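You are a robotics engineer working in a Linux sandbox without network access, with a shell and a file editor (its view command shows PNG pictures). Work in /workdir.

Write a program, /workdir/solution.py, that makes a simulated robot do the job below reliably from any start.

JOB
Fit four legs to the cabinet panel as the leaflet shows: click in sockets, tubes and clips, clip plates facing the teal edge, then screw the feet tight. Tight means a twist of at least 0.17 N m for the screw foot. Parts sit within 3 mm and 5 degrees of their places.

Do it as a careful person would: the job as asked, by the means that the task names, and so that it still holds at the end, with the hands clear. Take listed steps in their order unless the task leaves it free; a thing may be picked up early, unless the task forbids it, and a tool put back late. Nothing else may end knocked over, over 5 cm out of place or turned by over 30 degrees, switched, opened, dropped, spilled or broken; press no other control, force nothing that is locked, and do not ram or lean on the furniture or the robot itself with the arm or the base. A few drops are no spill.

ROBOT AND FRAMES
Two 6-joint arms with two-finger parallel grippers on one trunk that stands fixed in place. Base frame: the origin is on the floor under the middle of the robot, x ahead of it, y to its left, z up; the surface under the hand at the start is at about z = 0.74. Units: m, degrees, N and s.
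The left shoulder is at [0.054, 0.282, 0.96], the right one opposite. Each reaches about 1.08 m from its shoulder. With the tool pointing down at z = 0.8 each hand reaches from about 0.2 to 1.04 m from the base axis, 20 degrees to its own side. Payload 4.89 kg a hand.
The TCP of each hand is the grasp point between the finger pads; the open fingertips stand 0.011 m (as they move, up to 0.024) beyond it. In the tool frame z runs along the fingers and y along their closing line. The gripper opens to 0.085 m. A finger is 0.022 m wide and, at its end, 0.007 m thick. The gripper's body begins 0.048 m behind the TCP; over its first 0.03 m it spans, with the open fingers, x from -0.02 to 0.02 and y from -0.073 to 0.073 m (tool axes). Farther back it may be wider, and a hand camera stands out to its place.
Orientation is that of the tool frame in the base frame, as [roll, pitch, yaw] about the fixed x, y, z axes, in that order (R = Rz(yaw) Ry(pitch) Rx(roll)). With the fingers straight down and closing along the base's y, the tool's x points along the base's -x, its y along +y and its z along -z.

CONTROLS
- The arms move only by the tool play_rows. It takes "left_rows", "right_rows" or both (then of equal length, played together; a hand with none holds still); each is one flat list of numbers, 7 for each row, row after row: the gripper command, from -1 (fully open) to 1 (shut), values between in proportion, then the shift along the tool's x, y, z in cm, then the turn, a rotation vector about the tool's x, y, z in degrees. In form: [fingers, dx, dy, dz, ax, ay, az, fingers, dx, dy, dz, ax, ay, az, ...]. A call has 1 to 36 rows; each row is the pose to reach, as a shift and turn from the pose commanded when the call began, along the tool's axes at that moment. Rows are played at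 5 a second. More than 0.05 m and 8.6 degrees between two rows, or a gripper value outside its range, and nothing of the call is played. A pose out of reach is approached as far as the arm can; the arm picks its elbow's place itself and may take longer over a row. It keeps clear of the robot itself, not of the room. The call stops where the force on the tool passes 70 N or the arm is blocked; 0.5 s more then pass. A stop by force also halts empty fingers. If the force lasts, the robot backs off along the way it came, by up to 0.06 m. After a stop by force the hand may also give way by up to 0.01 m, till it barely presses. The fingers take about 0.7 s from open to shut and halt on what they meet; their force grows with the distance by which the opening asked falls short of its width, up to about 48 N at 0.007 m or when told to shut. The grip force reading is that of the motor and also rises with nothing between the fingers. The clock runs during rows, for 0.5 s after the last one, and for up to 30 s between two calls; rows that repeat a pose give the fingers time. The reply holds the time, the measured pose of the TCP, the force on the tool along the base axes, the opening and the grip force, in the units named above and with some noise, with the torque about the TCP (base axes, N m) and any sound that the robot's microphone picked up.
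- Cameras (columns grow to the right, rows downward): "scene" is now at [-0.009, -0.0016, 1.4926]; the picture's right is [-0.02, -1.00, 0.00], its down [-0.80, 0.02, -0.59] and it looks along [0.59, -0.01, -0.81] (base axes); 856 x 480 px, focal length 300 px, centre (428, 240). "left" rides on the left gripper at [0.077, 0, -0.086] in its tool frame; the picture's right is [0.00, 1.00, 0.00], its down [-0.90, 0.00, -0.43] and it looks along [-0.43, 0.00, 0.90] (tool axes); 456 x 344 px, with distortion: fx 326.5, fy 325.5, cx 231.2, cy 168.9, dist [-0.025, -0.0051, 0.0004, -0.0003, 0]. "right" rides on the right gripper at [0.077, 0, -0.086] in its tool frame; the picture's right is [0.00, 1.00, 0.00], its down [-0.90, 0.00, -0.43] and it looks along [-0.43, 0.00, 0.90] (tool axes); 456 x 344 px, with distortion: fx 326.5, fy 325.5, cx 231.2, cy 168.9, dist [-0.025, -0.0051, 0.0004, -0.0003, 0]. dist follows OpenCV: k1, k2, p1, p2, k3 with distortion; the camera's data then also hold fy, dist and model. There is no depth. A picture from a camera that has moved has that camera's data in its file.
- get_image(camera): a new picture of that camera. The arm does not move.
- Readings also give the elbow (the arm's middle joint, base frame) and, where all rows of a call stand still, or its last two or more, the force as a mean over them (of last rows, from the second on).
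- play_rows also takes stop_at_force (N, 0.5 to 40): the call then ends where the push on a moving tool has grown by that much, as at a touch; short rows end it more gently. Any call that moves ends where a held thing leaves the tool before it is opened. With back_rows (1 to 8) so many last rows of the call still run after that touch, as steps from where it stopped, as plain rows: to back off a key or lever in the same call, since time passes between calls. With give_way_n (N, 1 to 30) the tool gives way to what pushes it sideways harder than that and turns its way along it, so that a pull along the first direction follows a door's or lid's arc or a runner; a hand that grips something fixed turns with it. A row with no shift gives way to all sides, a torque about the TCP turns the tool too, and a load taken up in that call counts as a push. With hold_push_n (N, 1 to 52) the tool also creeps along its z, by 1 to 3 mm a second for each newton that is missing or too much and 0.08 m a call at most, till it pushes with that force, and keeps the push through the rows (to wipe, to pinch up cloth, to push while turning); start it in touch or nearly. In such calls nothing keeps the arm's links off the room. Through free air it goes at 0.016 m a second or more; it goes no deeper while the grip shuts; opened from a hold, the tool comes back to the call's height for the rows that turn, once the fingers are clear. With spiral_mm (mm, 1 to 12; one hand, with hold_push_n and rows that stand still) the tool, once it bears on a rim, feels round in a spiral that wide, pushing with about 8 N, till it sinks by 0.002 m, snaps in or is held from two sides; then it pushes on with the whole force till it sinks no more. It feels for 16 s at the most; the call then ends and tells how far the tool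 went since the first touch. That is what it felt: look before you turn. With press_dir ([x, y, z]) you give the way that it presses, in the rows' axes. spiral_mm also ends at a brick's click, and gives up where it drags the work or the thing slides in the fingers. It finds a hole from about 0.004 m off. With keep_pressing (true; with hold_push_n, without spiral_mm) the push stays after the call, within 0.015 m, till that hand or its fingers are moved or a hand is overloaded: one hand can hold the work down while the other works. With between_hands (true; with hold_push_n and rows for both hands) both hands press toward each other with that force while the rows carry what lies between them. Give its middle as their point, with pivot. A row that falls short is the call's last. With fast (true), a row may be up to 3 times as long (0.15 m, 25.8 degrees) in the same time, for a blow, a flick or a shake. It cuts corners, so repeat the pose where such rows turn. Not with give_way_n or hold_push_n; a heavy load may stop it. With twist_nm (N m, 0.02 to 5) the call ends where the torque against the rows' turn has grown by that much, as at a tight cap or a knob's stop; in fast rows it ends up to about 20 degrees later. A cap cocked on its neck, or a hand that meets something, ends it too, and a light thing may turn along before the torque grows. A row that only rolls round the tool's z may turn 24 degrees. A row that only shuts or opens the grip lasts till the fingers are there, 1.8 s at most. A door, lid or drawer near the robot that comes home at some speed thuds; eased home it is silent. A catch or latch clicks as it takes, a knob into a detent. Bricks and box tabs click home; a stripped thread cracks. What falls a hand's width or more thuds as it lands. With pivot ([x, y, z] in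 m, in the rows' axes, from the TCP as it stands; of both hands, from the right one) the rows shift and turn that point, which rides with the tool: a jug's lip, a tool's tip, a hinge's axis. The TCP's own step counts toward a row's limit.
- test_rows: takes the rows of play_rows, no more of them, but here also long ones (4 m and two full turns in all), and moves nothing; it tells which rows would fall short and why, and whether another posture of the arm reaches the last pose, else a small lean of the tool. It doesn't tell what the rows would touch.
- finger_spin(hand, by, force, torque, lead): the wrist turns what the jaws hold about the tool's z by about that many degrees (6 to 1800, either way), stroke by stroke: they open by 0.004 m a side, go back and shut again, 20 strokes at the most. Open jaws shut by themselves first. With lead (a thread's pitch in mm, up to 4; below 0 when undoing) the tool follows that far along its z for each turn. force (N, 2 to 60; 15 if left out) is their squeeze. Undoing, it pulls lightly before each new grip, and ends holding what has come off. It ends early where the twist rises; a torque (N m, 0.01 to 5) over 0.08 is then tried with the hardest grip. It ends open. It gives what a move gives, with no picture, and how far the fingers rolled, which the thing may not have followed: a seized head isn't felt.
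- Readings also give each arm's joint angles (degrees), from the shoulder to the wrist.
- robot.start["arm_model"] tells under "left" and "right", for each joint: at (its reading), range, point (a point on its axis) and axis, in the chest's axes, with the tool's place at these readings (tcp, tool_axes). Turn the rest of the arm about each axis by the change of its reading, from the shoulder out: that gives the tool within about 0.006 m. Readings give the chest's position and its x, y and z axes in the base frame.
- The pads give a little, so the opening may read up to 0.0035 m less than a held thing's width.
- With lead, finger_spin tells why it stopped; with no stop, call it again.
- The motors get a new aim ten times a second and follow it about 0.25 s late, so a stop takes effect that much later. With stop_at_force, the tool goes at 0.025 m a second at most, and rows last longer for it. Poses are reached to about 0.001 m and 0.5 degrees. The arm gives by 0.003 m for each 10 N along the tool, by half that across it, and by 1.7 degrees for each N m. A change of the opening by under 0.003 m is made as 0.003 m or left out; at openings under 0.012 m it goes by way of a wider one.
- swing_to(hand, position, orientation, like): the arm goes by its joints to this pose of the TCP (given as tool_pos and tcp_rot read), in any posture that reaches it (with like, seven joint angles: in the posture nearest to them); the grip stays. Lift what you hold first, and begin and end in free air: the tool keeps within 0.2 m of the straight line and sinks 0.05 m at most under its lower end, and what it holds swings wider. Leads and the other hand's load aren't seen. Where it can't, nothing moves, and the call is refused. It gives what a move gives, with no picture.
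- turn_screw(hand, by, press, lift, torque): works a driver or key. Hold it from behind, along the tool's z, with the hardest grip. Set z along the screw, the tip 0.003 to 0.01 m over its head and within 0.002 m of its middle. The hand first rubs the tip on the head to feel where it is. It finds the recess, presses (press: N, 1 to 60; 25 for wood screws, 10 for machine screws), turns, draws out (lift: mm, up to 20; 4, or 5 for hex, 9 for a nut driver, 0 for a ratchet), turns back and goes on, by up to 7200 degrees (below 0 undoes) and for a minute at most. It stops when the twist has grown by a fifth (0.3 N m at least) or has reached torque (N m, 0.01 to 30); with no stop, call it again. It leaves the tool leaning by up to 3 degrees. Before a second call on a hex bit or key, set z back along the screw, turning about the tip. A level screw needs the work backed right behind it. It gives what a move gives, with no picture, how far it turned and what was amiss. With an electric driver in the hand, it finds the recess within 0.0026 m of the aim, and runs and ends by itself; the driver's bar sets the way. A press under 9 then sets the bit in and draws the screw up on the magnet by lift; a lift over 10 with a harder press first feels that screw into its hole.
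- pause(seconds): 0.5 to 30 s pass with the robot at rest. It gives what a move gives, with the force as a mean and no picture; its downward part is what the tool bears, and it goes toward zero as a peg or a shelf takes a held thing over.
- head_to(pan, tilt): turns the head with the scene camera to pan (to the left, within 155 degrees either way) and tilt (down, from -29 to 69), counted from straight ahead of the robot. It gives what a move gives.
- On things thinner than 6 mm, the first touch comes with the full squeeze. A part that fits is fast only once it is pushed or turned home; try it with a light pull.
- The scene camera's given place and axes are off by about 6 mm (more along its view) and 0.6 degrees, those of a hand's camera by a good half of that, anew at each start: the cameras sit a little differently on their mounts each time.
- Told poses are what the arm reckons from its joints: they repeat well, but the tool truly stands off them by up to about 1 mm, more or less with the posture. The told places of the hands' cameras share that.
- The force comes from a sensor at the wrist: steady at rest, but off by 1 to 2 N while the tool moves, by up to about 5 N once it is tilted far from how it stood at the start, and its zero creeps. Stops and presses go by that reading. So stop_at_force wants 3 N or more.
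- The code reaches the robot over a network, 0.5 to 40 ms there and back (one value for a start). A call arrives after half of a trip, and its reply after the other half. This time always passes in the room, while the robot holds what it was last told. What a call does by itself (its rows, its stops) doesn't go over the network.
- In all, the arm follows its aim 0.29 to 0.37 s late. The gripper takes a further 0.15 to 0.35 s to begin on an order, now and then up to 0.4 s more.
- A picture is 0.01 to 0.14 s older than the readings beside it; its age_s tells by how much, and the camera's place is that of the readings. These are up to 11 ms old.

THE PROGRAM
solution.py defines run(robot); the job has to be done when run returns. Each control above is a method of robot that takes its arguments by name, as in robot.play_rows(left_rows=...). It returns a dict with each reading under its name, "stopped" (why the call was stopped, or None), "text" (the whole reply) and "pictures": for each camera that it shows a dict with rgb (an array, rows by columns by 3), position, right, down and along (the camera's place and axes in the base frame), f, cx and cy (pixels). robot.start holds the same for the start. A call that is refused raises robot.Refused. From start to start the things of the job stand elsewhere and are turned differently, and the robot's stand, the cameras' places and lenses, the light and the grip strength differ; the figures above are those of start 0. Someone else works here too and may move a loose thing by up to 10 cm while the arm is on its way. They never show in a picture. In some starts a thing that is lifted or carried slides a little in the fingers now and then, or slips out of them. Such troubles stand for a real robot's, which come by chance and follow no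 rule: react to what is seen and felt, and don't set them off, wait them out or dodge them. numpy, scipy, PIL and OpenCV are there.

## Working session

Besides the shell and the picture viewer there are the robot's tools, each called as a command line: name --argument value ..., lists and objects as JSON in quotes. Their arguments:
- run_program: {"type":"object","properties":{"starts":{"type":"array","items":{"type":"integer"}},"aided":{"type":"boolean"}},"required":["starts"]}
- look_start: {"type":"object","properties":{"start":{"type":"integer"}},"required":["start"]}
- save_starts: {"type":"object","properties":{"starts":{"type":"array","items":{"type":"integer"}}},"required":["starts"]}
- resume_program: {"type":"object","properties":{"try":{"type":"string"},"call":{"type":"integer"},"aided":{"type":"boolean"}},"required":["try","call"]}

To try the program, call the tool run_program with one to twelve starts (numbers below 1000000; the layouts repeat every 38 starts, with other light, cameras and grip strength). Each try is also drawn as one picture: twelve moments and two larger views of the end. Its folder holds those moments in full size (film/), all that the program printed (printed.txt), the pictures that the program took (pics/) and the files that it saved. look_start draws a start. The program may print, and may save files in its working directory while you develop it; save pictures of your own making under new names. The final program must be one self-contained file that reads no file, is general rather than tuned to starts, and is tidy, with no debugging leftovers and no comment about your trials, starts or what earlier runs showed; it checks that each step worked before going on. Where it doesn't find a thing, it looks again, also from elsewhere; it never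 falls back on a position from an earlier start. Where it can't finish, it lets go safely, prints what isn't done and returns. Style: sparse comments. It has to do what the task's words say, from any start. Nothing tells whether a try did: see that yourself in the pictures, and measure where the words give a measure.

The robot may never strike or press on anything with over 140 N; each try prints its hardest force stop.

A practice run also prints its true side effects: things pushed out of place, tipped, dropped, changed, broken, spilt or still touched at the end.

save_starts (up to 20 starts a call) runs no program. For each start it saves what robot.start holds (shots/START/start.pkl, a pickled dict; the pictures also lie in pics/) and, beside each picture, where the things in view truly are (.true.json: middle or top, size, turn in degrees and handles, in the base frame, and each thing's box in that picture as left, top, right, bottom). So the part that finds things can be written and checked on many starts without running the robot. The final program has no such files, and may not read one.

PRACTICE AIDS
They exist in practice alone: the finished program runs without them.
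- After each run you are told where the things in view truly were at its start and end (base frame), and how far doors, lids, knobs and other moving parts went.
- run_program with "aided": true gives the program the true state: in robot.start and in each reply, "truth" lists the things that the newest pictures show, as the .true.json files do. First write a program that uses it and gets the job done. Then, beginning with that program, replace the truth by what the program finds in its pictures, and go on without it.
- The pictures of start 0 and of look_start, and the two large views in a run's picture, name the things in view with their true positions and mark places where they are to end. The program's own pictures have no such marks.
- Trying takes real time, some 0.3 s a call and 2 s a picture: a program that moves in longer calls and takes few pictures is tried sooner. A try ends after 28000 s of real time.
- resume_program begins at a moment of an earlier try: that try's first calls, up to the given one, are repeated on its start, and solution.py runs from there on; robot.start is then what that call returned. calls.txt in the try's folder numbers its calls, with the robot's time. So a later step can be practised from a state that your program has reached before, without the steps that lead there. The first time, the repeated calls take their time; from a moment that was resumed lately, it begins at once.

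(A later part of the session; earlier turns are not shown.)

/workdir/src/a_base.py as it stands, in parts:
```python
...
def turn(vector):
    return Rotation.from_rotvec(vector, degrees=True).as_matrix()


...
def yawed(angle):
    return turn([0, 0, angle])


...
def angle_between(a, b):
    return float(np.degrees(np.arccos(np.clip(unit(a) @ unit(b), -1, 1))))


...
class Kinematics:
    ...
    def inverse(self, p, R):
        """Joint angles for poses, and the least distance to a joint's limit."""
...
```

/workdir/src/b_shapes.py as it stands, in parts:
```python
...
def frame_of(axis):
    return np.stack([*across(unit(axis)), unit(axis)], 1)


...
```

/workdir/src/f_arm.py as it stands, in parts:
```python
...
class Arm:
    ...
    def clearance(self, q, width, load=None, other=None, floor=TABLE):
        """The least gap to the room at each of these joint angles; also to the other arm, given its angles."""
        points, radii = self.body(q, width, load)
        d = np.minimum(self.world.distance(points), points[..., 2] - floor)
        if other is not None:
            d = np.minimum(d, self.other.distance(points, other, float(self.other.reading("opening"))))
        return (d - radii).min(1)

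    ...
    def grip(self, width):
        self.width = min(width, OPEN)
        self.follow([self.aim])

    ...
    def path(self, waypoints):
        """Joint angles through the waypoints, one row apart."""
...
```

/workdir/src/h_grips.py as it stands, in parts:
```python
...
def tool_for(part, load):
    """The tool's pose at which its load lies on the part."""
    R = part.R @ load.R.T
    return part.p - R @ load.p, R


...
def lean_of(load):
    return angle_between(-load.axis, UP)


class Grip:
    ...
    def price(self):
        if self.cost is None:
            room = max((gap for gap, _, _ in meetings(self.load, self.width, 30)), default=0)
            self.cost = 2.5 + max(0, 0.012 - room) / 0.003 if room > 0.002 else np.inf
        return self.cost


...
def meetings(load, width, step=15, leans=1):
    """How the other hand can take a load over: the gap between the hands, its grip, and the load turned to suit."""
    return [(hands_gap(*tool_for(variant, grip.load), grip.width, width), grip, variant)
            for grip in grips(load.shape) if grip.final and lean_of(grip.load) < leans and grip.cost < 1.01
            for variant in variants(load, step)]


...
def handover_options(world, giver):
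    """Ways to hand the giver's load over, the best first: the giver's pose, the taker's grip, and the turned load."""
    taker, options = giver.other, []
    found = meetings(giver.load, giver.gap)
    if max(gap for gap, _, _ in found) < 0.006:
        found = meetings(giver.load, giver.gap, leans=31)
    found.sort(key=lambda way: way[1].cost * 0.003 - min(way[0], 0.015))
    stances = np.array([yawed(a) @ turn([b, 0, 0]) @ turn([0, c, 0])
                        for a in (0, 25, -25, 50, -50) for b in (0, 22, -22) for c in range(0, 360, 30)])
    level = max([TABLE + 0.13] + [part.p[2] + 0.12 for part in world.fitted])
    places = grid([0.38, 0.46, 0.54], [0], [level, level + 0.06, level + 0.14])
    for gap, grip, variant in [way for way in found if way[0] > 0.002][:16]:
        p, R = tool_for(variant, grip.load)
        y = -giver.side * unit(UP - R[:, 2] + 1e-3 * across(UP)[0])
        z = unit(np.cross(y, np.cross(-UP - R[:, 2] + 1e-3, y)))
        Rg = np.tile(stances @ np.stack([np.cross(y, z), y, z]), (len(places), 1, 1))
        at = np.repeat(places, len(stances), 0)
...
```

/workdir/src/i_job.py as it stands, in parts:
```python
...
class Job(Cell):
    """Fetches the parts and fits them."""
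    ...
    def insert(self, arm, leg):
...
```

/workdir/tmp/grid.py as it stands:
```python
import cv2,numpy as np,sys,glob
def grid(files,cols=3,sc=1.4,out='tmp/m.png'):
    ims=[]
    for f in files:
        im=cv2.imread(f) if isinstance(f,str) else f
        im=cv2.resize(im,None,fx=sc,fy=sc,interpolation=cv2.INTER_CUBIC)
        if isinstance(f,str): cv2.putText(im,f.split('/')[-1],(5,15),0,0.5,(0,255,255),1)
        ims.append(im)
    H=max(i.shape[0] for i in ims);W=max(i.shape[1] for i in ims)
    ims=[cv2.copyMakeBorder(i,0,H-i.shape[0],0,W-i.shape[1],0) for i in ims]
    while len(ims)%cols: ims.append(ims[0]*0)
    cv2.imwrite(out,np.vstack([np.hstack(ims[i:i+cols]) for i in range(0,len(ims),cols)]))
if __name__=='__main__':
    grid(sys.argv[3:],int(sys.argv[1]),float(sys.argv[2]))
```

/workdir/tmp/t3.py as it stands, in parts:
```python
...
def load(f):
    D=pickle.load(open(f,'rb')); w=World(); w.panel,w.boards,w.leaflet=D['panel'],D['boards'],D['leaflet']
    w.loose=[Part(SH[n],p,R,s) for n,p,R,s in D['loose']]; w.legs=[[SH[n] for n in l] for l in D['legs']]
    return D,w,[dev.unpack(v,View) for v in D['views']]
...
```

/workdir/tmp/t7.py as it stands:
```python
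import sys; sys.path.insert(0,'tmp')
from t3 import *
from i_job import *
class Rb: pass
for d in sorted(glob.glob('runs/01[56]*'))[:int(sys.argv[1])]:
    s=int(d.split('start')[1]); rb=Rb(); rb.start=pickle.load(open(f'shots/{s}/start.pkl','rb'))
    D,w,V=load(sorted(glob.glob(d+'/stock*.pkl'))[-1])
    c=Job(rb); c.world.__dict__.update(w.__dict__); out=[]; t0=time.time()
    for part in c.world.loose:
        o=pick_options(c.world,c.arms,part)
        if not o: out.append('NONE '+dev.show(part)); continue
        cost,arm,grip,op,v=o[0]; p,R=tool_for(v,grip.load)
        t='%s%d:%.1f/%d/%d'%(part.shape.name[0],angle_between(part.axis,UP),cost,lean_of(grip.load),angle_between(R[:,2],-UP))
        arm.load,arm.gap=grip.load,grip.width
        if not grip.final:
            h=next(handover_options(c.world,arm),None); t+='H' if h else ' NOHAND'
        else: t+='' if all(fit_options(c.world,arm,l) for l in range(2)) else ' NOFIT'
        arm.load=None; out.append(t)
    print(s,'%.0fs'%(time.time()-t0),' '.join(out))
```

```bash
cd /workdir; cat > tmp/t8.py <<'E'
import sys; sys.path.insert(0,'tmp')
from t3 import *
from i_job import *
class Rb: pass
rb=Rb(); rb.start=pickle.load(open(f'shots/0/start.pkl','rb'))
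D,w,V=load(sorted(glob.glob('runs/016_start0/stock*.pkl'))[-1])
c=Job(rb); c.world.__dict__.update(w.__dict__)
L,Rr=c.arms
print(L.model.__dict__, Rr.model.offset,Rr.model.sign)
for x in (0.25,0.3,0.38,0.46):
  for z in (0.9,1.0,1.1):
    for yaw,pitch in ((0,0),(25,0),(-25,0),(0,25),(0,50)):
        d=yawed(yaw)@turn([pitch,0,0])@[0,-1,0]
        o=[]
        for A,s in ((L,1),(Rr,-1)):
            R=frame_of(d*s); q,m=A.model.inverse(np.array([x,0,z])-0.02*d*s,R); q[0,5]=0
            o+= [np.minimum(q - A.model.limits[:, 0], A.model.limits[:, 1] - q).min().round(), q[0,3:5].round(), (A.clearance(q,0.04)[0]*1e3).round()]
        if z==1.0 or pitch==yaw==0: print(x,z,yaw,pitch,*o)
E
python tmp/t8.py
```

```text
{'base': array([0.06, 0.42, 0.96]), 'sign': np.float64(-1.0), 'upper': np.float64(0.4249866022337132), 'fore': np.float64(0.39202336603540905), 'offset': np.float64(-0.13399658999999997), 'wrist': np.float64(0.09996413999999999), 'tool': np.float64(0.24202827999999998), 'limits': array([[-170.,  170.],
       [ -95.,  112.],
       [   2.,  164.],
       [ -66.,  273.],
       [  12.,  168.],
       [-175.,  175.]])} 0.13397256 1.0
0.25 0.9 0 0 -23.0 [296.   7.] 5.0 -23.0 [296.   7.] 5.0
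0.25 1.0 0 0 -6.0 [279.   7.] 25.0 -6.0 [279.   7.] 25.0
0.25 1.0 25 0 -20.0 [293.  49.] 25.0 4.0 [46. 16.] 75.0
0.25 1.0 -25 0 4.0 [46. 16.] 75.0 -20.0 [293.  49.] 25.0
0.25 1.0 0 25 8.0 [167.  28.] 90.0 -62.0 [335.  28.] 13.0
0.25 1.0 0 50 24.0 [141.  55.] 109.0 -66.0 [339.  55.] -44.0
0.25 1.1 0 0 -5.0 [253.   7.] 75.0 -5.0 [253.   7.] 75.0
0.3 0.9 0 0 -14.0 [287.   6.] 5.0 -14.0 [287.   6.] -15.0
0.3 1.0 0 0 -6.0 [272.   6.] 25.0 -6.0 [272.   6.] 25.0
0.3 1.0 25 0 -12.0 [285.  43.] 25.0 5.0 [45. 17.] 75.0
0.3 1.0 -25 0 5.0 [45. 17.] 75.0 -12.0 [285.  43.] 25.0
0.3 1.0 0 25 14.0 [163.  27.] 89.0 -59.0 [332.  27.] 7.0
0.3 1.0 0 50 28.0 [140.  54.] 109.0 -63.0 [336.  54.] -54.0
0.3 1.1 0 0 -6.0 [250.   6.] 75.0 -6.0 [250.   6.] 75.0
0.38 0.9 0 0 -8.0 [274.   4.] -19.0 -8.0 [274.   4.] -31.0
0.38 1.0 0 0 -8.0 [261.   4.] 25.0 -8.0 [261.   4.] 25.0
0.38 1.0 25 0 -0.0 [273.  37.] 25.0 7.0 [41. 19.] 75.0
0.38 1.0 -25 0 7.0 [41. 19.] 75.0 -0.0 [273.  37.] 25.0
0.38 1.0 0 25 14.0 [158.  26.] 89.0 -53.0 [326.  26.] -1.0
0.38 1.0 0 50 36.0 [137.  53.] 109.0 -57.0 [330.  53.] -66.0
0.38 1.1 0 0 -8.0 [244.   4.] 75.0 -8.0 [244.   4.] 75.0
0.46 0.9 0 0 -9.0 [263.   3.] -45.0 -9.0 [263.   3.] -46.0
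0.46 1.0 0 0 -9.0 [252.   3.] 25.0 -9.0 [252.   3.] 25.0
0.46 1.0 25 0 10.0 [263.  34.] 25.0 8.0 [36. 20.] 75.0
0.46 1.0 -25 0 8.0 [36. 20.] 75.0 10.0 [263.  34.] 25.0
0.46 1.0 0 25 14.0 [153.  26.] 89.0 -46.0 [319.  26.] -3.0
0.46 1.0 0 50 40.0 [134.  52.] 109.0 -50.0 [323.  52.] -54.0
0.46 1.1 0 0 -9.0 [238.   3.] 75.0 -9.0 [238.   3.] 75.0
```

```bash
cd /workdir; python - <<'E'
def sub(f,a,b,n=1):
    s=open(f).read(); assert a in s,(f,a); open(f,'w').write(s.replace(a,b,n))
f='src/h_grips.py'
sub(f,"self.cost = 2.5 + max(0, 0.012 - room) / 0.003 if room > 0.002 else np.inf","self.cost = 2.5 + max(0, 0.012 - room) / 0.003 + max(0, lean_of(self.load) - 120) / 20 if room > 0.002 else np.inf")
sub(f,"""    found = meetings(giver.load, giver.gap)
    if max(gap for gap, _, _ in found) < 0.006:
        found = meetings(giver.load, giver.gap, leans=31)
    found.sort(key=lambda way: way[1].cost * 0.003 - min(way[0], 0.015))
""","""    found = meetings(giver.load, giver.gap)
    if max(gap for gap, _, _ in found) < 0.006 or lean_of(giver.load) > 115:
        found = meetings(giver.load, giver.gap, leans=31)
    opposed = lambda grip, variant: max(0, angle_between(tool_for(variant, grip.load)[1][:, 2], UP) - 120) / 10
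    found.sort(key=lambda way: way[1].cost + opposed(*way[1:]) - min(way[0], 0.015) / 0.003)
""")
E
python tmp/t7.py 2
```

```text
11 12s s6:0.2/0/6 t90:2.7/90/0H f92:6.0/90/2H s1:0.2/0/1 c1:1.9/0/1 f5:0.5/0/5 t89:2.8/90/0H s109:2.9/104/4H t82:5.7/89/7H t133:2.9/120/13H f55:2.9/29/27 s0:0.1/0/0 f1:1.2/0/1 c1:4.6/0/1 t90:2.8/90/0H
0 10s f55:2.0/30/25 s1:0.4/0/1 t91:4.1/90/15H s1:0.2/0/1 c1:2.4/0/1 t0:0.1/0/0 f177:5.1/165/12H s5:0.2/0/5 t89:4.6/89/0H f178:5.1/165/13H f2:1.1/0/2 c3:2.7/0/3 s0:0.2/0/0 t90:2.6/90/0H
```

run_program --starts '[6]' --aided true

```text
start 6: the program ran to its end; ended at 1330 s after 1040 calls; force stops 0; side effects: none; picture: runs/017_start6/film.png
truly, at the start (base frame, m): cabinet bottom panel middle [0.475, 0.05, 0.749], turned -90.0 degrees; leg socket middle [0.608, 0.512, 0.759], turned -117.0 degrees; leg tube middle [0.47, 0.286, 0.77], turned 170.0 degrees; screw foot middle [0.605, 0.255, 0.773], turned -87.0 degrees; plinth clip middle [0.489, 0.445, 0.761], turned -90.0 degrees; leg socket middle [0.345, -0.146, 0.771], turned 174.0 degrees; leg tube middle [0.672, -0.318, 0.758], turned -3.0 degrees; screw foot middle [0.601, -0.151, 0.773], turned -19.0 degrees; plinth clip middle [0.489, -0.345, 0.761], turned -90.0 degrees; leg socket middle [0.384, 0.523, 0.766], turned -117.0 degrees; leg tube middle [0.478, 0.376, 0.77], turned 41.0 degrees; screw foot middle [0.575, 0.42, 0.775], turned -90.0 degrees; leg socket middle [0.405, -0.32, 0.773], turned -90.0 degrees; leg tube middle [0.49, -0.255, 0.79], turned -90.0 degrees; screw foot middle [0.588, -0.389, 0.773], turned 37.0 degrees; parts board middle [0.475, 0.37, 0.758], turned -90.0 degrees
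truly, at the end (base frame, m): cabinet bottom panel middle [0.476, 0.053, 0.749], turned -89.0 degrees; leg socket middle [0.551, 0.159, 0.765], turned -130.0 degrees; leg tube middle [0.553, -0.051, 0.801], turned 30.0 degrees; screw foot middle [0.605, 0.255, 0.773], turned -87.0 degrees; plinth clip middle [0.489, 0.445, 0.761], turned -90.0 degrees; leg socket middle [0.408, -0.053, 0.765], turned 166.0 degrees; leg tube middle [0.408, -0.053, 0.801], turned 68.0 degrees; screw foot middle [0.601, -0.151, 0.773], turned -19.0 degrees; plinth clip middle [0.489, -0.345, 0.761], turned -90.0 degrees; leg socket middle [0.553, -0.051, 0.765], turned -31.0 degrees; leg tube middle [0.552, -0.121, 0.759], turned -89.0 degrees; screw foot middle [0.575, 0.42, 0.775], turned -90.0 degrees; leg socket middle [0.406, 0.157, 0.765], turned -83.0 degrees; leg tube middle [0.406, 0.157, 0.801], turned -41.0 degrees; screw foot middle [0.588, -0.389, 0.773], turned 37.0 degrees
Stopped: no tube could be picked up.
Not done: tube of leg 4, clip of leg 1, clip of leg 2, foot of leg 1, foot of leg 2, foot of leg 3, foot of leg 4
Not confirmed: no click was heard from the tube of leg 2.
Not confirmed: no click was heard from the tube of leg 3.
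```

```bash
cd /workdir; grep -v "^\[[0-9 ]*\]      \(socket\|tube\|foot\|clip\)" runs/017_start6/log.txt | grep -v "stock\|the force on the tool changed" | cut -c1-210 | head -150
```

```text
[14 18] fix left [ 2.538  2.737  0.449  0.571  0.378 -0.332] 4 (array([0.478, 0.051, 0.758]), np.float64(90.55603149548627))
[40 60] fix right [ 3.796  0.767  1.844  0.109 -0.037  0.03 ] 4 (array([0.477, 0.05 , 0.758]), np.float64(89.98949841938793))
[52 68] STEP socket 0
[62 91] pick left socket [608. 513. 759.] tilt 0 score 0.17 | socket err [-0.2  1.   0.1] tilt 0 cost 0.037 lean 0.0 w 0.054 tilt 0.003
[63 91]    fresh socket [608. 513. 759.] tilt 0 score 0.17 | socket err [-0.2  1.1  0.1] tilt 0 there 0.112
[66 96]    gap 0.0 [-0.4  1.   0.5]
[78 112] pick right socket [ 404. -320.  773.] tilt 1 score 0.19 | socket err [-0.9  0.1 -0.2] tilt 0 cost 0.043 lean 0.0 w 0.054 tilt 0.816
[79 112]    fresh socket [ 404. -320.  773.] tilt 1 score 0.20 | socket err [-1.  -0.1 -0.2] tilt 0 there 0.154
[82 118]    gap 0.041 [-0.2  1.3  0.8]
[85 120]    held right 1 socket [ 404. -320.  853.] tilt 1 score -0.05 | socket err [-0.3  0.1  0.3] tilt 0 shift [-0.  -0.  -0.3] turn [ 0. -0. -0.]
[88 125]    held right 1 socket [433. 126. 806.] tilt 1 score -0.07 | socket err [-0.5  0.5  1.1] tilt 1 shift [-0.1  0.  -1.1] turn [-0.  -0.3  0. ]
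[88 125] aim right 0 [0.405 0.155 0.758] [-0.162 -0.197  0.   ]
[91 130]    touch [ 0.406  0.172 -2.427] [ 1.5  1.6 -1.7]
[92 132]    nudge [ 0.806  0.672 -5.427] [-0.1 -2.6 15.6]
[93 135]    push 24 [0.963 0.644 5.474] [-2.1 -2.5 23.3] False
[94 138]    call  ['heard: snap']
[94 138]    push 38 [ 0.963  0.82  -2.426] [-5.3 -5.6 39.1] True
[99 143] legs [0, 2, 3] [0.133 0.118 0.128] [ 0.132 -0.026  0.   ] -0.028
[102 145]       sight 0 socket [410. 148. 765.] tilt 0 score -0.21 | socket err [ 4.4 -6.9 -0. ] tilt 0
[102 145] legs [0, 1, 2, 3] [0.026 0.163 0.099 0.103] [-5.884  6.185  0.   ] 0.033
[102 145] STEP socket 1
[110 156] pick right socket [ 344. -146.  770.] tilt 0 score 0.18 | socket err [-0.8 -0.1 -0.6] tilt 0 cost 0.036 lean 0.0 w 0.054 tilt 0.398
[111 156]    fresh socket [ 344. -146.  771.] tilt 1 score 0.19 | socket err [-0.8 -0.2 -0.4] tilt 0 there 0.107
[114 162]    gap 0.04 [0.1 0.7 0.6]
[117 165]    held right 1 socket [ 344. -146.  851.] tilt 1 score 0.04 | socket err [-0.2 -0.5 -0.4] tilt 1 shift [ 0.3 -0.1  0. ] turn [ 0.1 -0.  -0. ]
[120 167]    held right 1 socket [440. -75. 807.] tilt 0 score 0.01 | socket err [-0.1  0.2 -0.1] tilt 1 shift [-0.1 -0.  -0.3] turn [ 0.1  0.1 -0. ]
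[120 167] aim right 1 [ 0.405 -0.055  0.758] [-0.332 -0.194  0.   ]
[123 172]    touch [ 0.475  0.316 -4.894] [ 1.3  1.4 -4.1]
[124 175]    call  ['heard: snap']
[124 175]    push 24 [0.681 0.262 0.006] [-1.5 -3.  22.9] True
[129 180] legs [0, 1, 2, 3] [0.159 0.332 0.189 0.128] [-0.167 -0.429  0.   ] -0.043
[129 180] STEP socket 2
[139 196] pick left socket [384. 525. 765.] tilt 110 score 0.09 | socket err [ 0.1  1.5 -1.3] tilt 110 cost 2.576 lean 105.0 w 0.07 tilt 4.581
[140 196]    fresh socket [384. 525. 765.] tilt 110 score 0.10 | socket err [-0.   1.6 -0.6] tilt 110 there 0.112
[143 202]    gap 0.055 [-0.2  0.9  0.8]
[146 204]    held left 1 socket [384. 524. 845.] tilt 110 score -0.00 | socket err [-0.3  1.4  0.2] tilt 109 shift [-0.1  0.   0. ] turn [-0.1  0.1 -0.2]
[149 211]    held left 1 socket [458.  -0. 884.] tilt 53 score 0.03 | socket err [ 0.  -1.   1.7] tilt 52 shift [ 0.3 -0.  -0.3] turn [-0.   0.2 -0.1]
[149 211] handover [0.454 0.013 0.889] z [ 0.336 -0.718 -0.609] [-0.335  0.723 -0.605] lean 0.0
[153 216]    held left 2 socket [459.  -1. 884.] tilt 54 score 0.05 | socket err [ 0.6 -1.6  1.9] tilt 52 shift [-0.7 -0.2  0.7] turn [0.8 0.9 1.4]
[156 222]    gap 0.041 [-2.2 -1.  -2. ]
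[161 230]    held right 1 socket [458.   0. 883.] tilt 54 score 0.04 | socket err [-0.4 -0.9  1.1] tilt 52 shift [-0.7  0.   1.1] turn [-0.2  0.2  0. ]
[164 234]    held right 1 socket [522. -84. 806.] tilt 0 score 0.06 | socket err [-1.2 -0.9 -0.1] tilt 2 shift [-0.4 -0.   1. ] turn [ 0.   0.1 -0. ]
[164 234] aim right 2 [ 0.55  -0.055  0.758] [0.083 0.212 0.   ]
[167 238]    touch [ 0.514 -0.155 -3.584] [ 1.1  1.4 -1.6]
[168 241]    push 24 [1.394 0.487 0.806] [-0.1  0.9 18.9] False
[169 244]    call  ['heard: snap']
[169 244]    push 38 [ 0.69   0.327 -3.292] [-7.2 -4.3 37.2] True
[174 250] legs [0, 1, 2] [0.086 0.188 0.258] [0.332 0.239 0.   ] 0.082
[177 253] legs [0, 1, 2, 3] [0.098 0.146 0.291 0.115] [0.052 0.038 0.   ] 0.013
[177 253] STEP socket 3
[196 275] pick left socket [562. 554. 759.] tilt 28 score 0.13 | socket err [-0.9  0.8  0.2] tilt 28 cost 0.589 lean 15.0 w 0.054 tilt 13.948
[197 275]    fresh socket [562. 554. 759.] tilt 27 score 0.14 | socket err [-1.   0.6  0.5] tilt 28 there 0.121
[200 281]    gap 0.041 [ 0.   0.7 -0.5]
[203 284]    held left 1 socket [562. 554. 839.] tilt 27 score 0.08 | socket err [-0.4  1.9  0.4] tilt 28 shift [-0.1  0.1  0.5] turn [-0. -0.  0.]
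[206 288]    held left 1 socket [561. 194. 808.] tilt 0 score 0.11 | socket err [ 0.1  1.7 -0.6] tilt 1 shift [-0.1  0.  -0.4] turn [-0.1 -0.1  0. ]
[206 288] aim left 3 [0.551 0.156 0.758] [0.81  1.531 0.   ]
[209 292]    touch [-0.276 -0.134 -4.278] [ 0.6  1.1 -2.2]
[210 295]    push 20 [0.195 0.358 0.929] [-3.4  1.2 18.3] False
[218 307]    call  ['heard: snap']
[218 307]    press 30 [ 0.836 -0.049 -0.5  ] [-6.4  2.9 30.7] True
[224 313]       sight 0 socket [405. 154. 765.] tilt 0 score -0.82 | socket err [-0.5 -0.9 -0. ] tilt 0
[224 313]       sight 0 socket [413. 155. 765.] tilt 0 score -0.25 | socket err [ 6.9  0.2 -0. ] tilt 0
[224 313] legs [1, 2, 3] [0.222 0.454 0.536] [0.562 0.741 0.   ] 0.579
[227 315] legs [0, 1, 2, 3] [0.366 0.36  0.27  0.256] [0.207 0.123 0.   ] -0.057
[227 315] STEP tube 0
[237 332] pick right tube [ 489. -256.  789.] tilt 0 score 0.08 | tube err [-0.9 -0.7 -0.5] tilt 0 cost 0.044 lean 0.0 w 0.044 tilt 0.001
[238 332]    fresh tube [ 489. -256.  789.] tilt 0 score 0.08 | tube err [-0.9 -0.7 -0.5] tilt 0 there 0.006
[241 337]    gap 0.03 [-0.2  0.   0.8]
[244 340]    held right 1 tube [ 489. -257.  870.] tilt 0 score -0.11 | tube err [-0.1 -1.9  0.3] tilt 0 shift [-0.8 -0.  -0.9] turn [0.1 0.1 0. ]
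[247 344]    held right 1 tube [431. 129. 853.] tilt 1 score -0.10 | tube err [-1.1  0.8  1.9] tilt 0 shift [ 2.6 -0.  -2.2] turn [-0.1 -0.9 -0. ]
[247 344] aim right 0 [0.405 0.155 0.758] [-0.056 -0.329  0.   ]
[250 349]    touch [ -0.176   0.338 -17.153] [0.5 0.9 0.7]
[251 352]    push 24 [0.782 0.829 3.337] [-1.3 -0.9 23.5] False
[252 355]    call  ['heard: snap']
[252 355]    push 38 [0.548 0.795 2.437] [-4.2 -4.3 38.7] True
[257 360]       sight 2 socket [550. -54. 765.] tilt 0 score -0.82 | socket err [-1.7  0.8 -0. ] tilt 0
[257 360]       sight 2 socket [544. -62. 765.] tilt 0 score -0.20 | socket err [-7.7 -7.1 -0. ] tilt 0
[257 360] legs [0, 1, 3] [0.402 0.415 0.428] [-0.956 -0.288  0.   ] -0.61
[260 363] legs [0, 1, 2, 3] [0.308 0.263 0.595 0.131] [ 0.259 -0.396  0.   ] 0.023
[260 363] STEP tube 1
[270 383] pick left tube [470. 287. 770.] tilt 90 score 0.13 | tube err [-0.3  1.4 -0.3] tilt 90 cost 2.887 lean 90.0 w 0.044 tilt 0.449
[271 383]    fresh tube [470. 287. 771.] tilt 90 score 0.12 | tube err [0.1 0.7 1.2] tilt 90 there 0.107
[274 388]    gap 0.03 [-0.4  0.5  0.5]
[277 391]    held left 1 tube [470. 287. 851.] tilt 90 score 0.08 | tube err [0.4 0.7 0.9] tilt 90 shift [-0.3  0.1  0.4] turn [0.  0.1 0.1]
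[280 395]    held left 1 tube [540.   0. 920.] tilt 45 score 0.13 | tube err [ 0.1  1.4 -0.1] tilt 45 shift [-0.7 -0.  -0. ] turn [-0.   0.  -0.1]
[280 395] handover [0.552 0.026 0.916] z [-0.299 -0.639 -0.708] [ 0.297  0.642 -0.707] lean 0.0
[284 399]    held left 2 tube [540.   0. 920.] tilt 45 score 0.04 | tube err [ 0.1  1.2 -0.3] tilt 45 shift [ 0. -0.  0.] turn [ 0.   0.2 -0.1]
[287 406]    gap 0.029 [-1.5 -1.7 -1.9]
[292 413]    held right 1 tube [540.   3. 907.] tilt 19 score 0.09 | tube err [ -0.4   3.7 -11.6] tilt 45 shift [-7.3 -0.  10. ] turn [  0.1 -28.3   0. ]
[295 415]    held right 1 tube [386. -90. 851.] tilt 0 score 0.03 | tube err [ -0.4  -0.6 -12.8] tilt 29 shift [0.1 0.  0.1] turn [ 0.  -0.1  0. ]
[295 415]       sight 1 socket [405. -55. 765.] tilt 0 score 0.03 | socket err [-0.8 -0.3 -0. ] tilt 0
[295 415] aim right 1 [ 0.405 -0.055  0.758] [-0.263 -0.273  0.   ]
[298 420]    touch [  0.364  -0.242 -14.858] [ 0.1 -0.8 -1.4]
[299 423]    push 20 [ 0.54  -0.434  6.002] [-3.7 -6.2 20.9] False
[307 436]    press 30 [  0.14    0.005 -55.1  ] [-5.7 -4.7 29.7] False
[308 439]    press 42 [  0.44   -0.095 -55.2  ] [-7.9 -6.  40.5] False
[309 442]    press 52 [  0.54    0.005 -55.1  ] [-9.8 -7.2 50.6] False
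[310 445]    press 52 [  0.64    0.005 -55.1  ] [-10.3  -7.6  53.3] False
[316 452]       sight 1 tube [407. -53. 801.] tilt 0 score -0.13
[316 452]       sight 1 tube [414. -44. 801.] tilt 0 score -0.09
[316 452] legs [0, 2, 3] [0.199 0.181 0.106] [0.176 0.017 0.   ] 0.082
[319 455]       sight 1 tube [407. -53. 801.] tilt 0 score -0.20
[319 455]       sight 1 tube [407. -53. 801.] tilt 0 score -0.20
[319 455] legs [0, 2, 3] [0.165 0.216 0.089] [ 0.01  -0.006  0.   ] -0.005
[319 455] TROUBLE the tube isn't seen in its place
[327 468] pick right tube [ 671. -318.  758.] tilt 90 score 0.17 | tube err [-1.  -0.4  0.2] tilt 90 cost 2.584 lean 90.0 w 0.044 tilt 0.054
[328 468]    fresh tube [ 671. -318.  758.] tilt 90 score 0.21 | tube err [-0.9 -0.4  0.4] tilt 90 there 0.164
[331 473]    gap 0.029 [0.  0.4 0.1]
[334 476]    held right 1 tube [ 671. -318.  839.] tilt 90 score 0.17 | tube err [-0.1  0.   0.8] tilt 90 shift [ 0.2 -0.4 -0.2] turn [-0.   0.3 -0.7]
[337 479]    held right 1 tube [540.  -1. 924.] tilt 44 score 0.12 | tube err [-0.5 -0.7  0.6] tilt 45 shift [ 0.6 -0.1 -0.4] turn [-0.   0.1 -0.2]
[337 479] handover [ 0.54  -0.028  0.915] z [ 0.001  0.704 -0.71 ] [ 0.002 -0.698 -0.716] lean 0.0
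[341 484]    held right 2 tube [541.   0. 922.] tilt 45 score 0.02 | tube err [-0.2  0.1 -0.6] tilt 45 shift [-0.   0.3  1.3] turn [-0.  -0.7  0.5]
[344 489]    gap 0.03 [-1.1  1.4  1.5]
[349 496]    held left 1 tube [541.   1. 922.] tilt 46 score 0.02 | tube err [-0.1  1.   0.2] tilt 45 shift [-0.8 -0.1 -0.6] turn [-0.   0.4  0. ]
[352 500]    held left 1 tube [386. -20. 852.] tilt 0 score -0.04 | tube err [-0.4  0.6 -0.2] tilt 1 shift [-0.2  0.1  0.1] turn [-0.2  0.1  0. ]
[352 500] aim left 1 [ 0.407 -0.054  0.758] [0.939 1.514 0.   ]
[355 505]    touch [  0.16   -0.79  -19.017] [ 0.5  0.2 -0.1]
[356 508]    push 24 [ 0.292 -0.973  1.383] [-3.7  4.4 24.1] False
[357 511]    call  ['heard: snap']
[357 511]    push 38 [-0.055 -1.061  0.378] [-6.3  8.3 38.9] True
[362 516] legs [0, 1, 2, 3] [0.422 0.375 0.288 0.053] [0.58 0.88 0.  ] 0.628
[362 516] STEP tube 2
[373 538] pick left tube [475. 380. 770.] tilt 89 score 0.10 | tube err [-0.9  0.7  0.3] tilt 90 cost 3.425 lean 90.0 w 0.044 tilt 0.579
[374 538]    fresh tube [476. 380. 771.] tilt 90 score 0.10 | tube err [-0.5  0.8  1. ] tilt 90 there 0.095
[377 544]    gap 0.029 [1.3 1.2 0.4]
[380 547]    held left 1 tube [475. 380. 851.] tilt 90 score 0.09 | tube err [0.4 0.2 1.2] tilt 89 shift [-0.1  0.   0.3] turn [0.  0.  0.4]
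[383 550]    held left 1 tube [541.  -0. 921.] tilt 45 score 0.12 | tube err [0.9 1.7 0.6] tilt 45 shift [-0.3 -0.2  0.2] turn [ 0.   0.3 -0.4]
[383 550] handover [0.552 0.026 0.916] z [-0.3   -0.642 -0.706] [ 0.289  0.644 -0.708] lean 0.0
[387 554]    held left 2 tube [541.  -0. 921.] tilt 45 score 0.03 | tube err [0.9 0.9 0.5] tilt 45 shift [ 0.1 -0.1  0.1] turn [ 0.   0.3 -0.1]
[390 560]    gap 0.03 [-1.3 -1.7 -2.4]
[395 568]    held right 1 tube [540.   3. 907.] tilt 19 score 0.08 | tube err [  0.2   4.3 -13.2] tilt 45 shift [-8.  -0.  11.5] turn [  0.1 -27.9   0. ]
[398 570]    held right 1 tube [532. -88. 852.] tilt 0 score 0.00 | tube err [ -0.9   0.1 -14. ] tilt 28 shift [-0.1  0.  -0.1] turn [-0.   0.1 -0. ]
[398 570]       sight 2 socket [551. -55. 765.] tilt 0 score 0.01 | socket err [-1.3 -0.3 -0. ] tilt 0
[398 570]       sight 2 socket [551. -55. 765.] tilt 0 score 0.01 | socket err [-1.3 -0.3 -0. ] tilt 0
[398 570] aim right 2 [ 0.551 -0.055  0.758] [-1.853 -2.066  0.   ]
[401 575]    touch [  0.779   0.047 -15.633] [-0.6 -1.2 -1. ]
[402 578]    push 20 [ 1.08  -0.325  4.385] [-2.9 -5.4 19.2] False
[410 591]    press 30 [  1.336  -0.756 -55.7  ] [-0.5 -3.7 26.8] False
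[411 594]    press 42 [  1.636  -0.656 -55.9  ] [-4.2 -5.3 41. ] False
[412 596]    call stopped in row 3 (right hand): the held thing left the tool; the commanded pose is now the measured one []
[412 596]    press 52 [  6.936  -3.356 -57.6  ] [-0.1  0.9  3.9] False
[413 598]    press 52 [ 12.936  -5.756 -75.9  ] [  2.8 -14.4  51.2] False
[419 605]       sight 1 tube [405. -56. 801.] tilt 0 score -0.11 | tube err [-0.  -2.9 -0. ] tilt 0
[419 605]       sight 2 tube [554. -54. 801.] tilt 0 score -0.26
[419 605]       sight 2 tube [544. -50. 801.] tilt 0 score -0.11
[419 605] legs [0, 1, 3] [0.134 0.023 0.131] [-2.866  0.89   0.   ] -0.809
[422 609]       sight 2 tube [547. -51. 801.] tilt 0 score -0.17
[422 609]       sight 2 tube [544. -50. 801.] tilt 0 score -0.14
[422 609] legs [0, 1, 3] [0.172 0.224 0.057] [ 0.183 -0.021  0.   ] -0.029
[422 609] TROUBLE the tube isn't seen in its place
```

```bash
cd /workdir/runs/017_start6; python ../../tmp/grid.py 3 0.7 held_0085.jpg held_0088.jpg held_0244.jpg held_0247.jpg held_0292.jpg held_0295.jpg held_0349.jpg held_0352.jpg held_0206.jpg 2>&1; cd ../..; python - <<'E'
import sys; sys.path.insert(0,'tmp')
from grid import grid
grid(['runs/017_start6/held_%04d.jpg'%n for n in (85,88,244,247,292,295,349,352,206)],3,0.7)
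E
```

```text
(no output)
```

View /workdir/tmp/m.png

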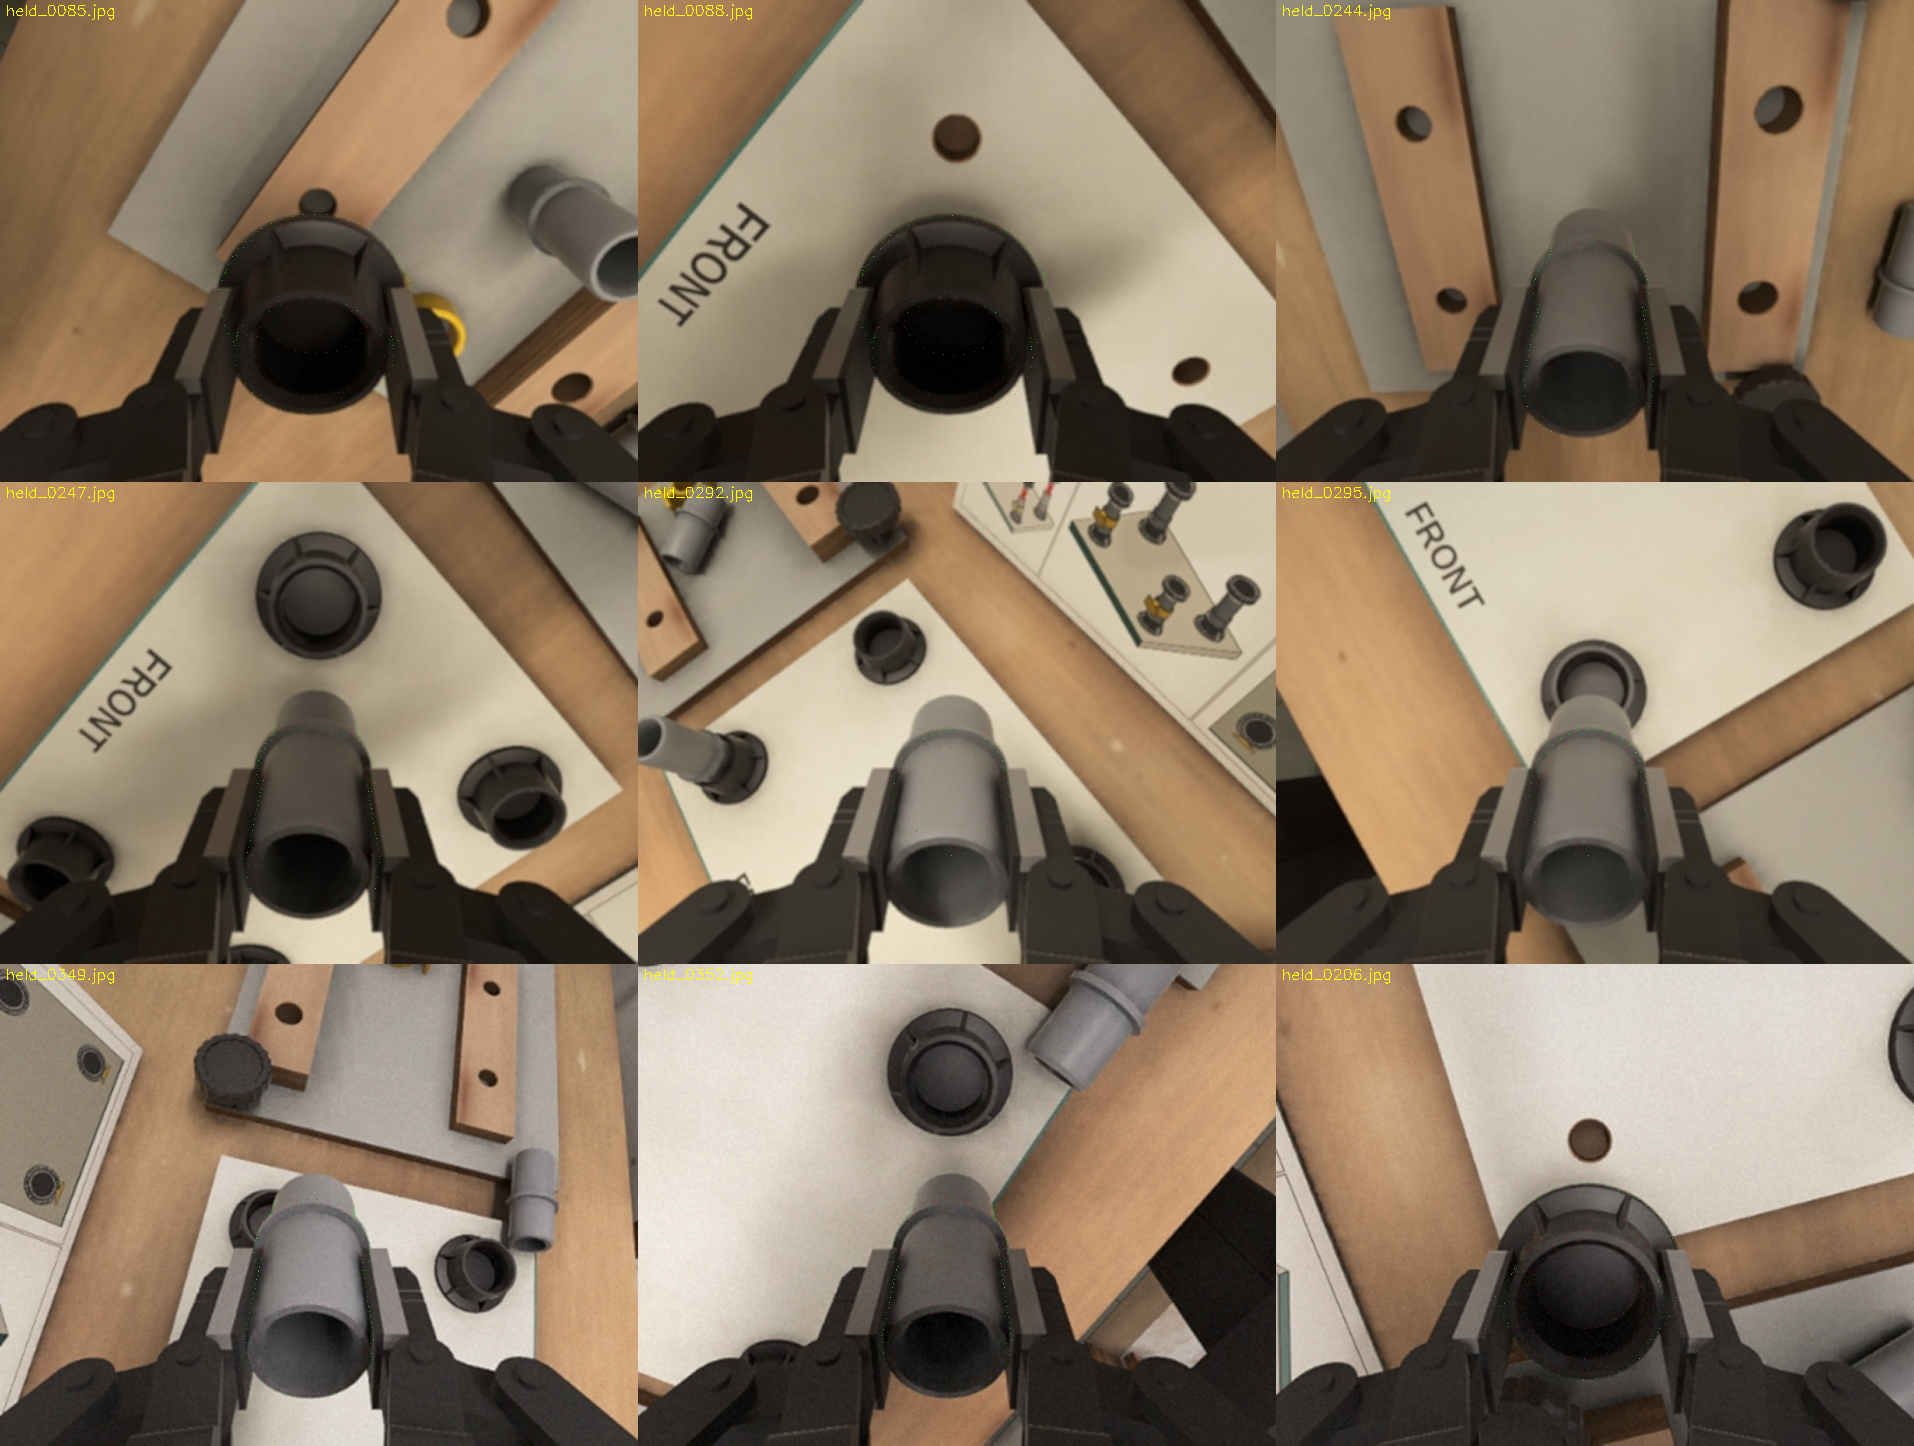

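```bash
cd /workdir; ls runs/017_start6/sight* | head -30 | tr '\n' ' '; grep -v "^\[[0-9 ]*\]      \(socket\|tube\|foot\|clip\)" runs/017_start6/log.txt | grep -v "stock\|the force on the tool changed\|held\|sight" | cut -c1-170 | sed -n '122,165p'; python - <<'E'
import sys; sys.path.insert(0,'tmp')
from grid import grid
grid(['runs/017_start6/sight%s.jpg'%n for n in ('0_0224','2_0257','1_0316')],3,0.6)
E
```

```text
runs/017_start6/sight0_0102.jpg runs/017_start6/sight0_0224.jpg runs/017_start6/sight1_0295.jpg runs/017_start6/sight1_0316.jpg runs/017_start6/sight1_0319.jpg runs/017_start6/sight1_0419.jpg runs/017_start6/sight2_0257.jpg runs/017_start6/sight2_0398.jpg runs/017_start6/sight2_0419.jpg runs/017_start6/sight2_0422.jpg runs/017_start6/sight2_0548.jpg [523 758] handover [ 0.561 -0.018  0.914] z [-0.537  0.451 -0.713] [ 0.563 -0.432 -0.705] lean 0.0
[530 768]    gap 0.03 [1.1 0.9 1.7]
[538 779] aim left 2 [ 0.549 -0.052  0.758] [1.029 1.349 0.   ]
[541 783]    touch [-0.451  0.041 -1.354] [ 0.5  1.4 -0.1]
[542 785]    nudge [ -0.351   0.241 -16.654] [-0.7  1.9  4.3]
[543 788]    call  ['heard: snap']
[543 788]    push 24 [ 0.241 -0.658  2.849] [-4.2  5.1 22.7] True
[548 793] legs [0, 1, 2, 3] [0.446 0.359 0.253 0.301] [2.813 1.854 0.   ] 1.285
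[548 793] STEP tube 3
[556 805] NO PICK 0
[562 812] NO PICK 0
[568 820] NO PICK 0
[574 828] NO PICK 0
[580 836] NO PICK 0
[586 844] NO PICK 0
[592 852] NO PICK 0
[598 860] NO PICK 0
[604 868] NO PICK 0
[610 876] NO PICK 0
[610 876] TROUBLE no tube could be picked up
[617 886] NO PICK 0
[623 892] NO PICK 0
[629 899] NO PICK 0
[635 905] NO PICK 0
[641 911] NO PICK 0
[647 918] NO PICK 0
[653 924] NO PICK 0
[659 930] NO PICK 0
[665 936] NO PICK 0
[671 942] NO PICK 0
[671 942] TROUBLE no tube could be picked up
[678 951] NO PICK 0
[684 957] NO PICK 0
[690 963] NO PICK 0
[696 969] NO PICK 0
[702 975] NO PICK 0
[708 981] NO PICK 0
[714 988] NO PICK 0
[720 994] NO PICK 0
[726 1000] NO PICK 0
[732 1006] NO PICK 0
[732 1006] TROUBLE no tube could be picked up
[739 1015] NO PICK 0
[745 1021] NO PICK 0
```

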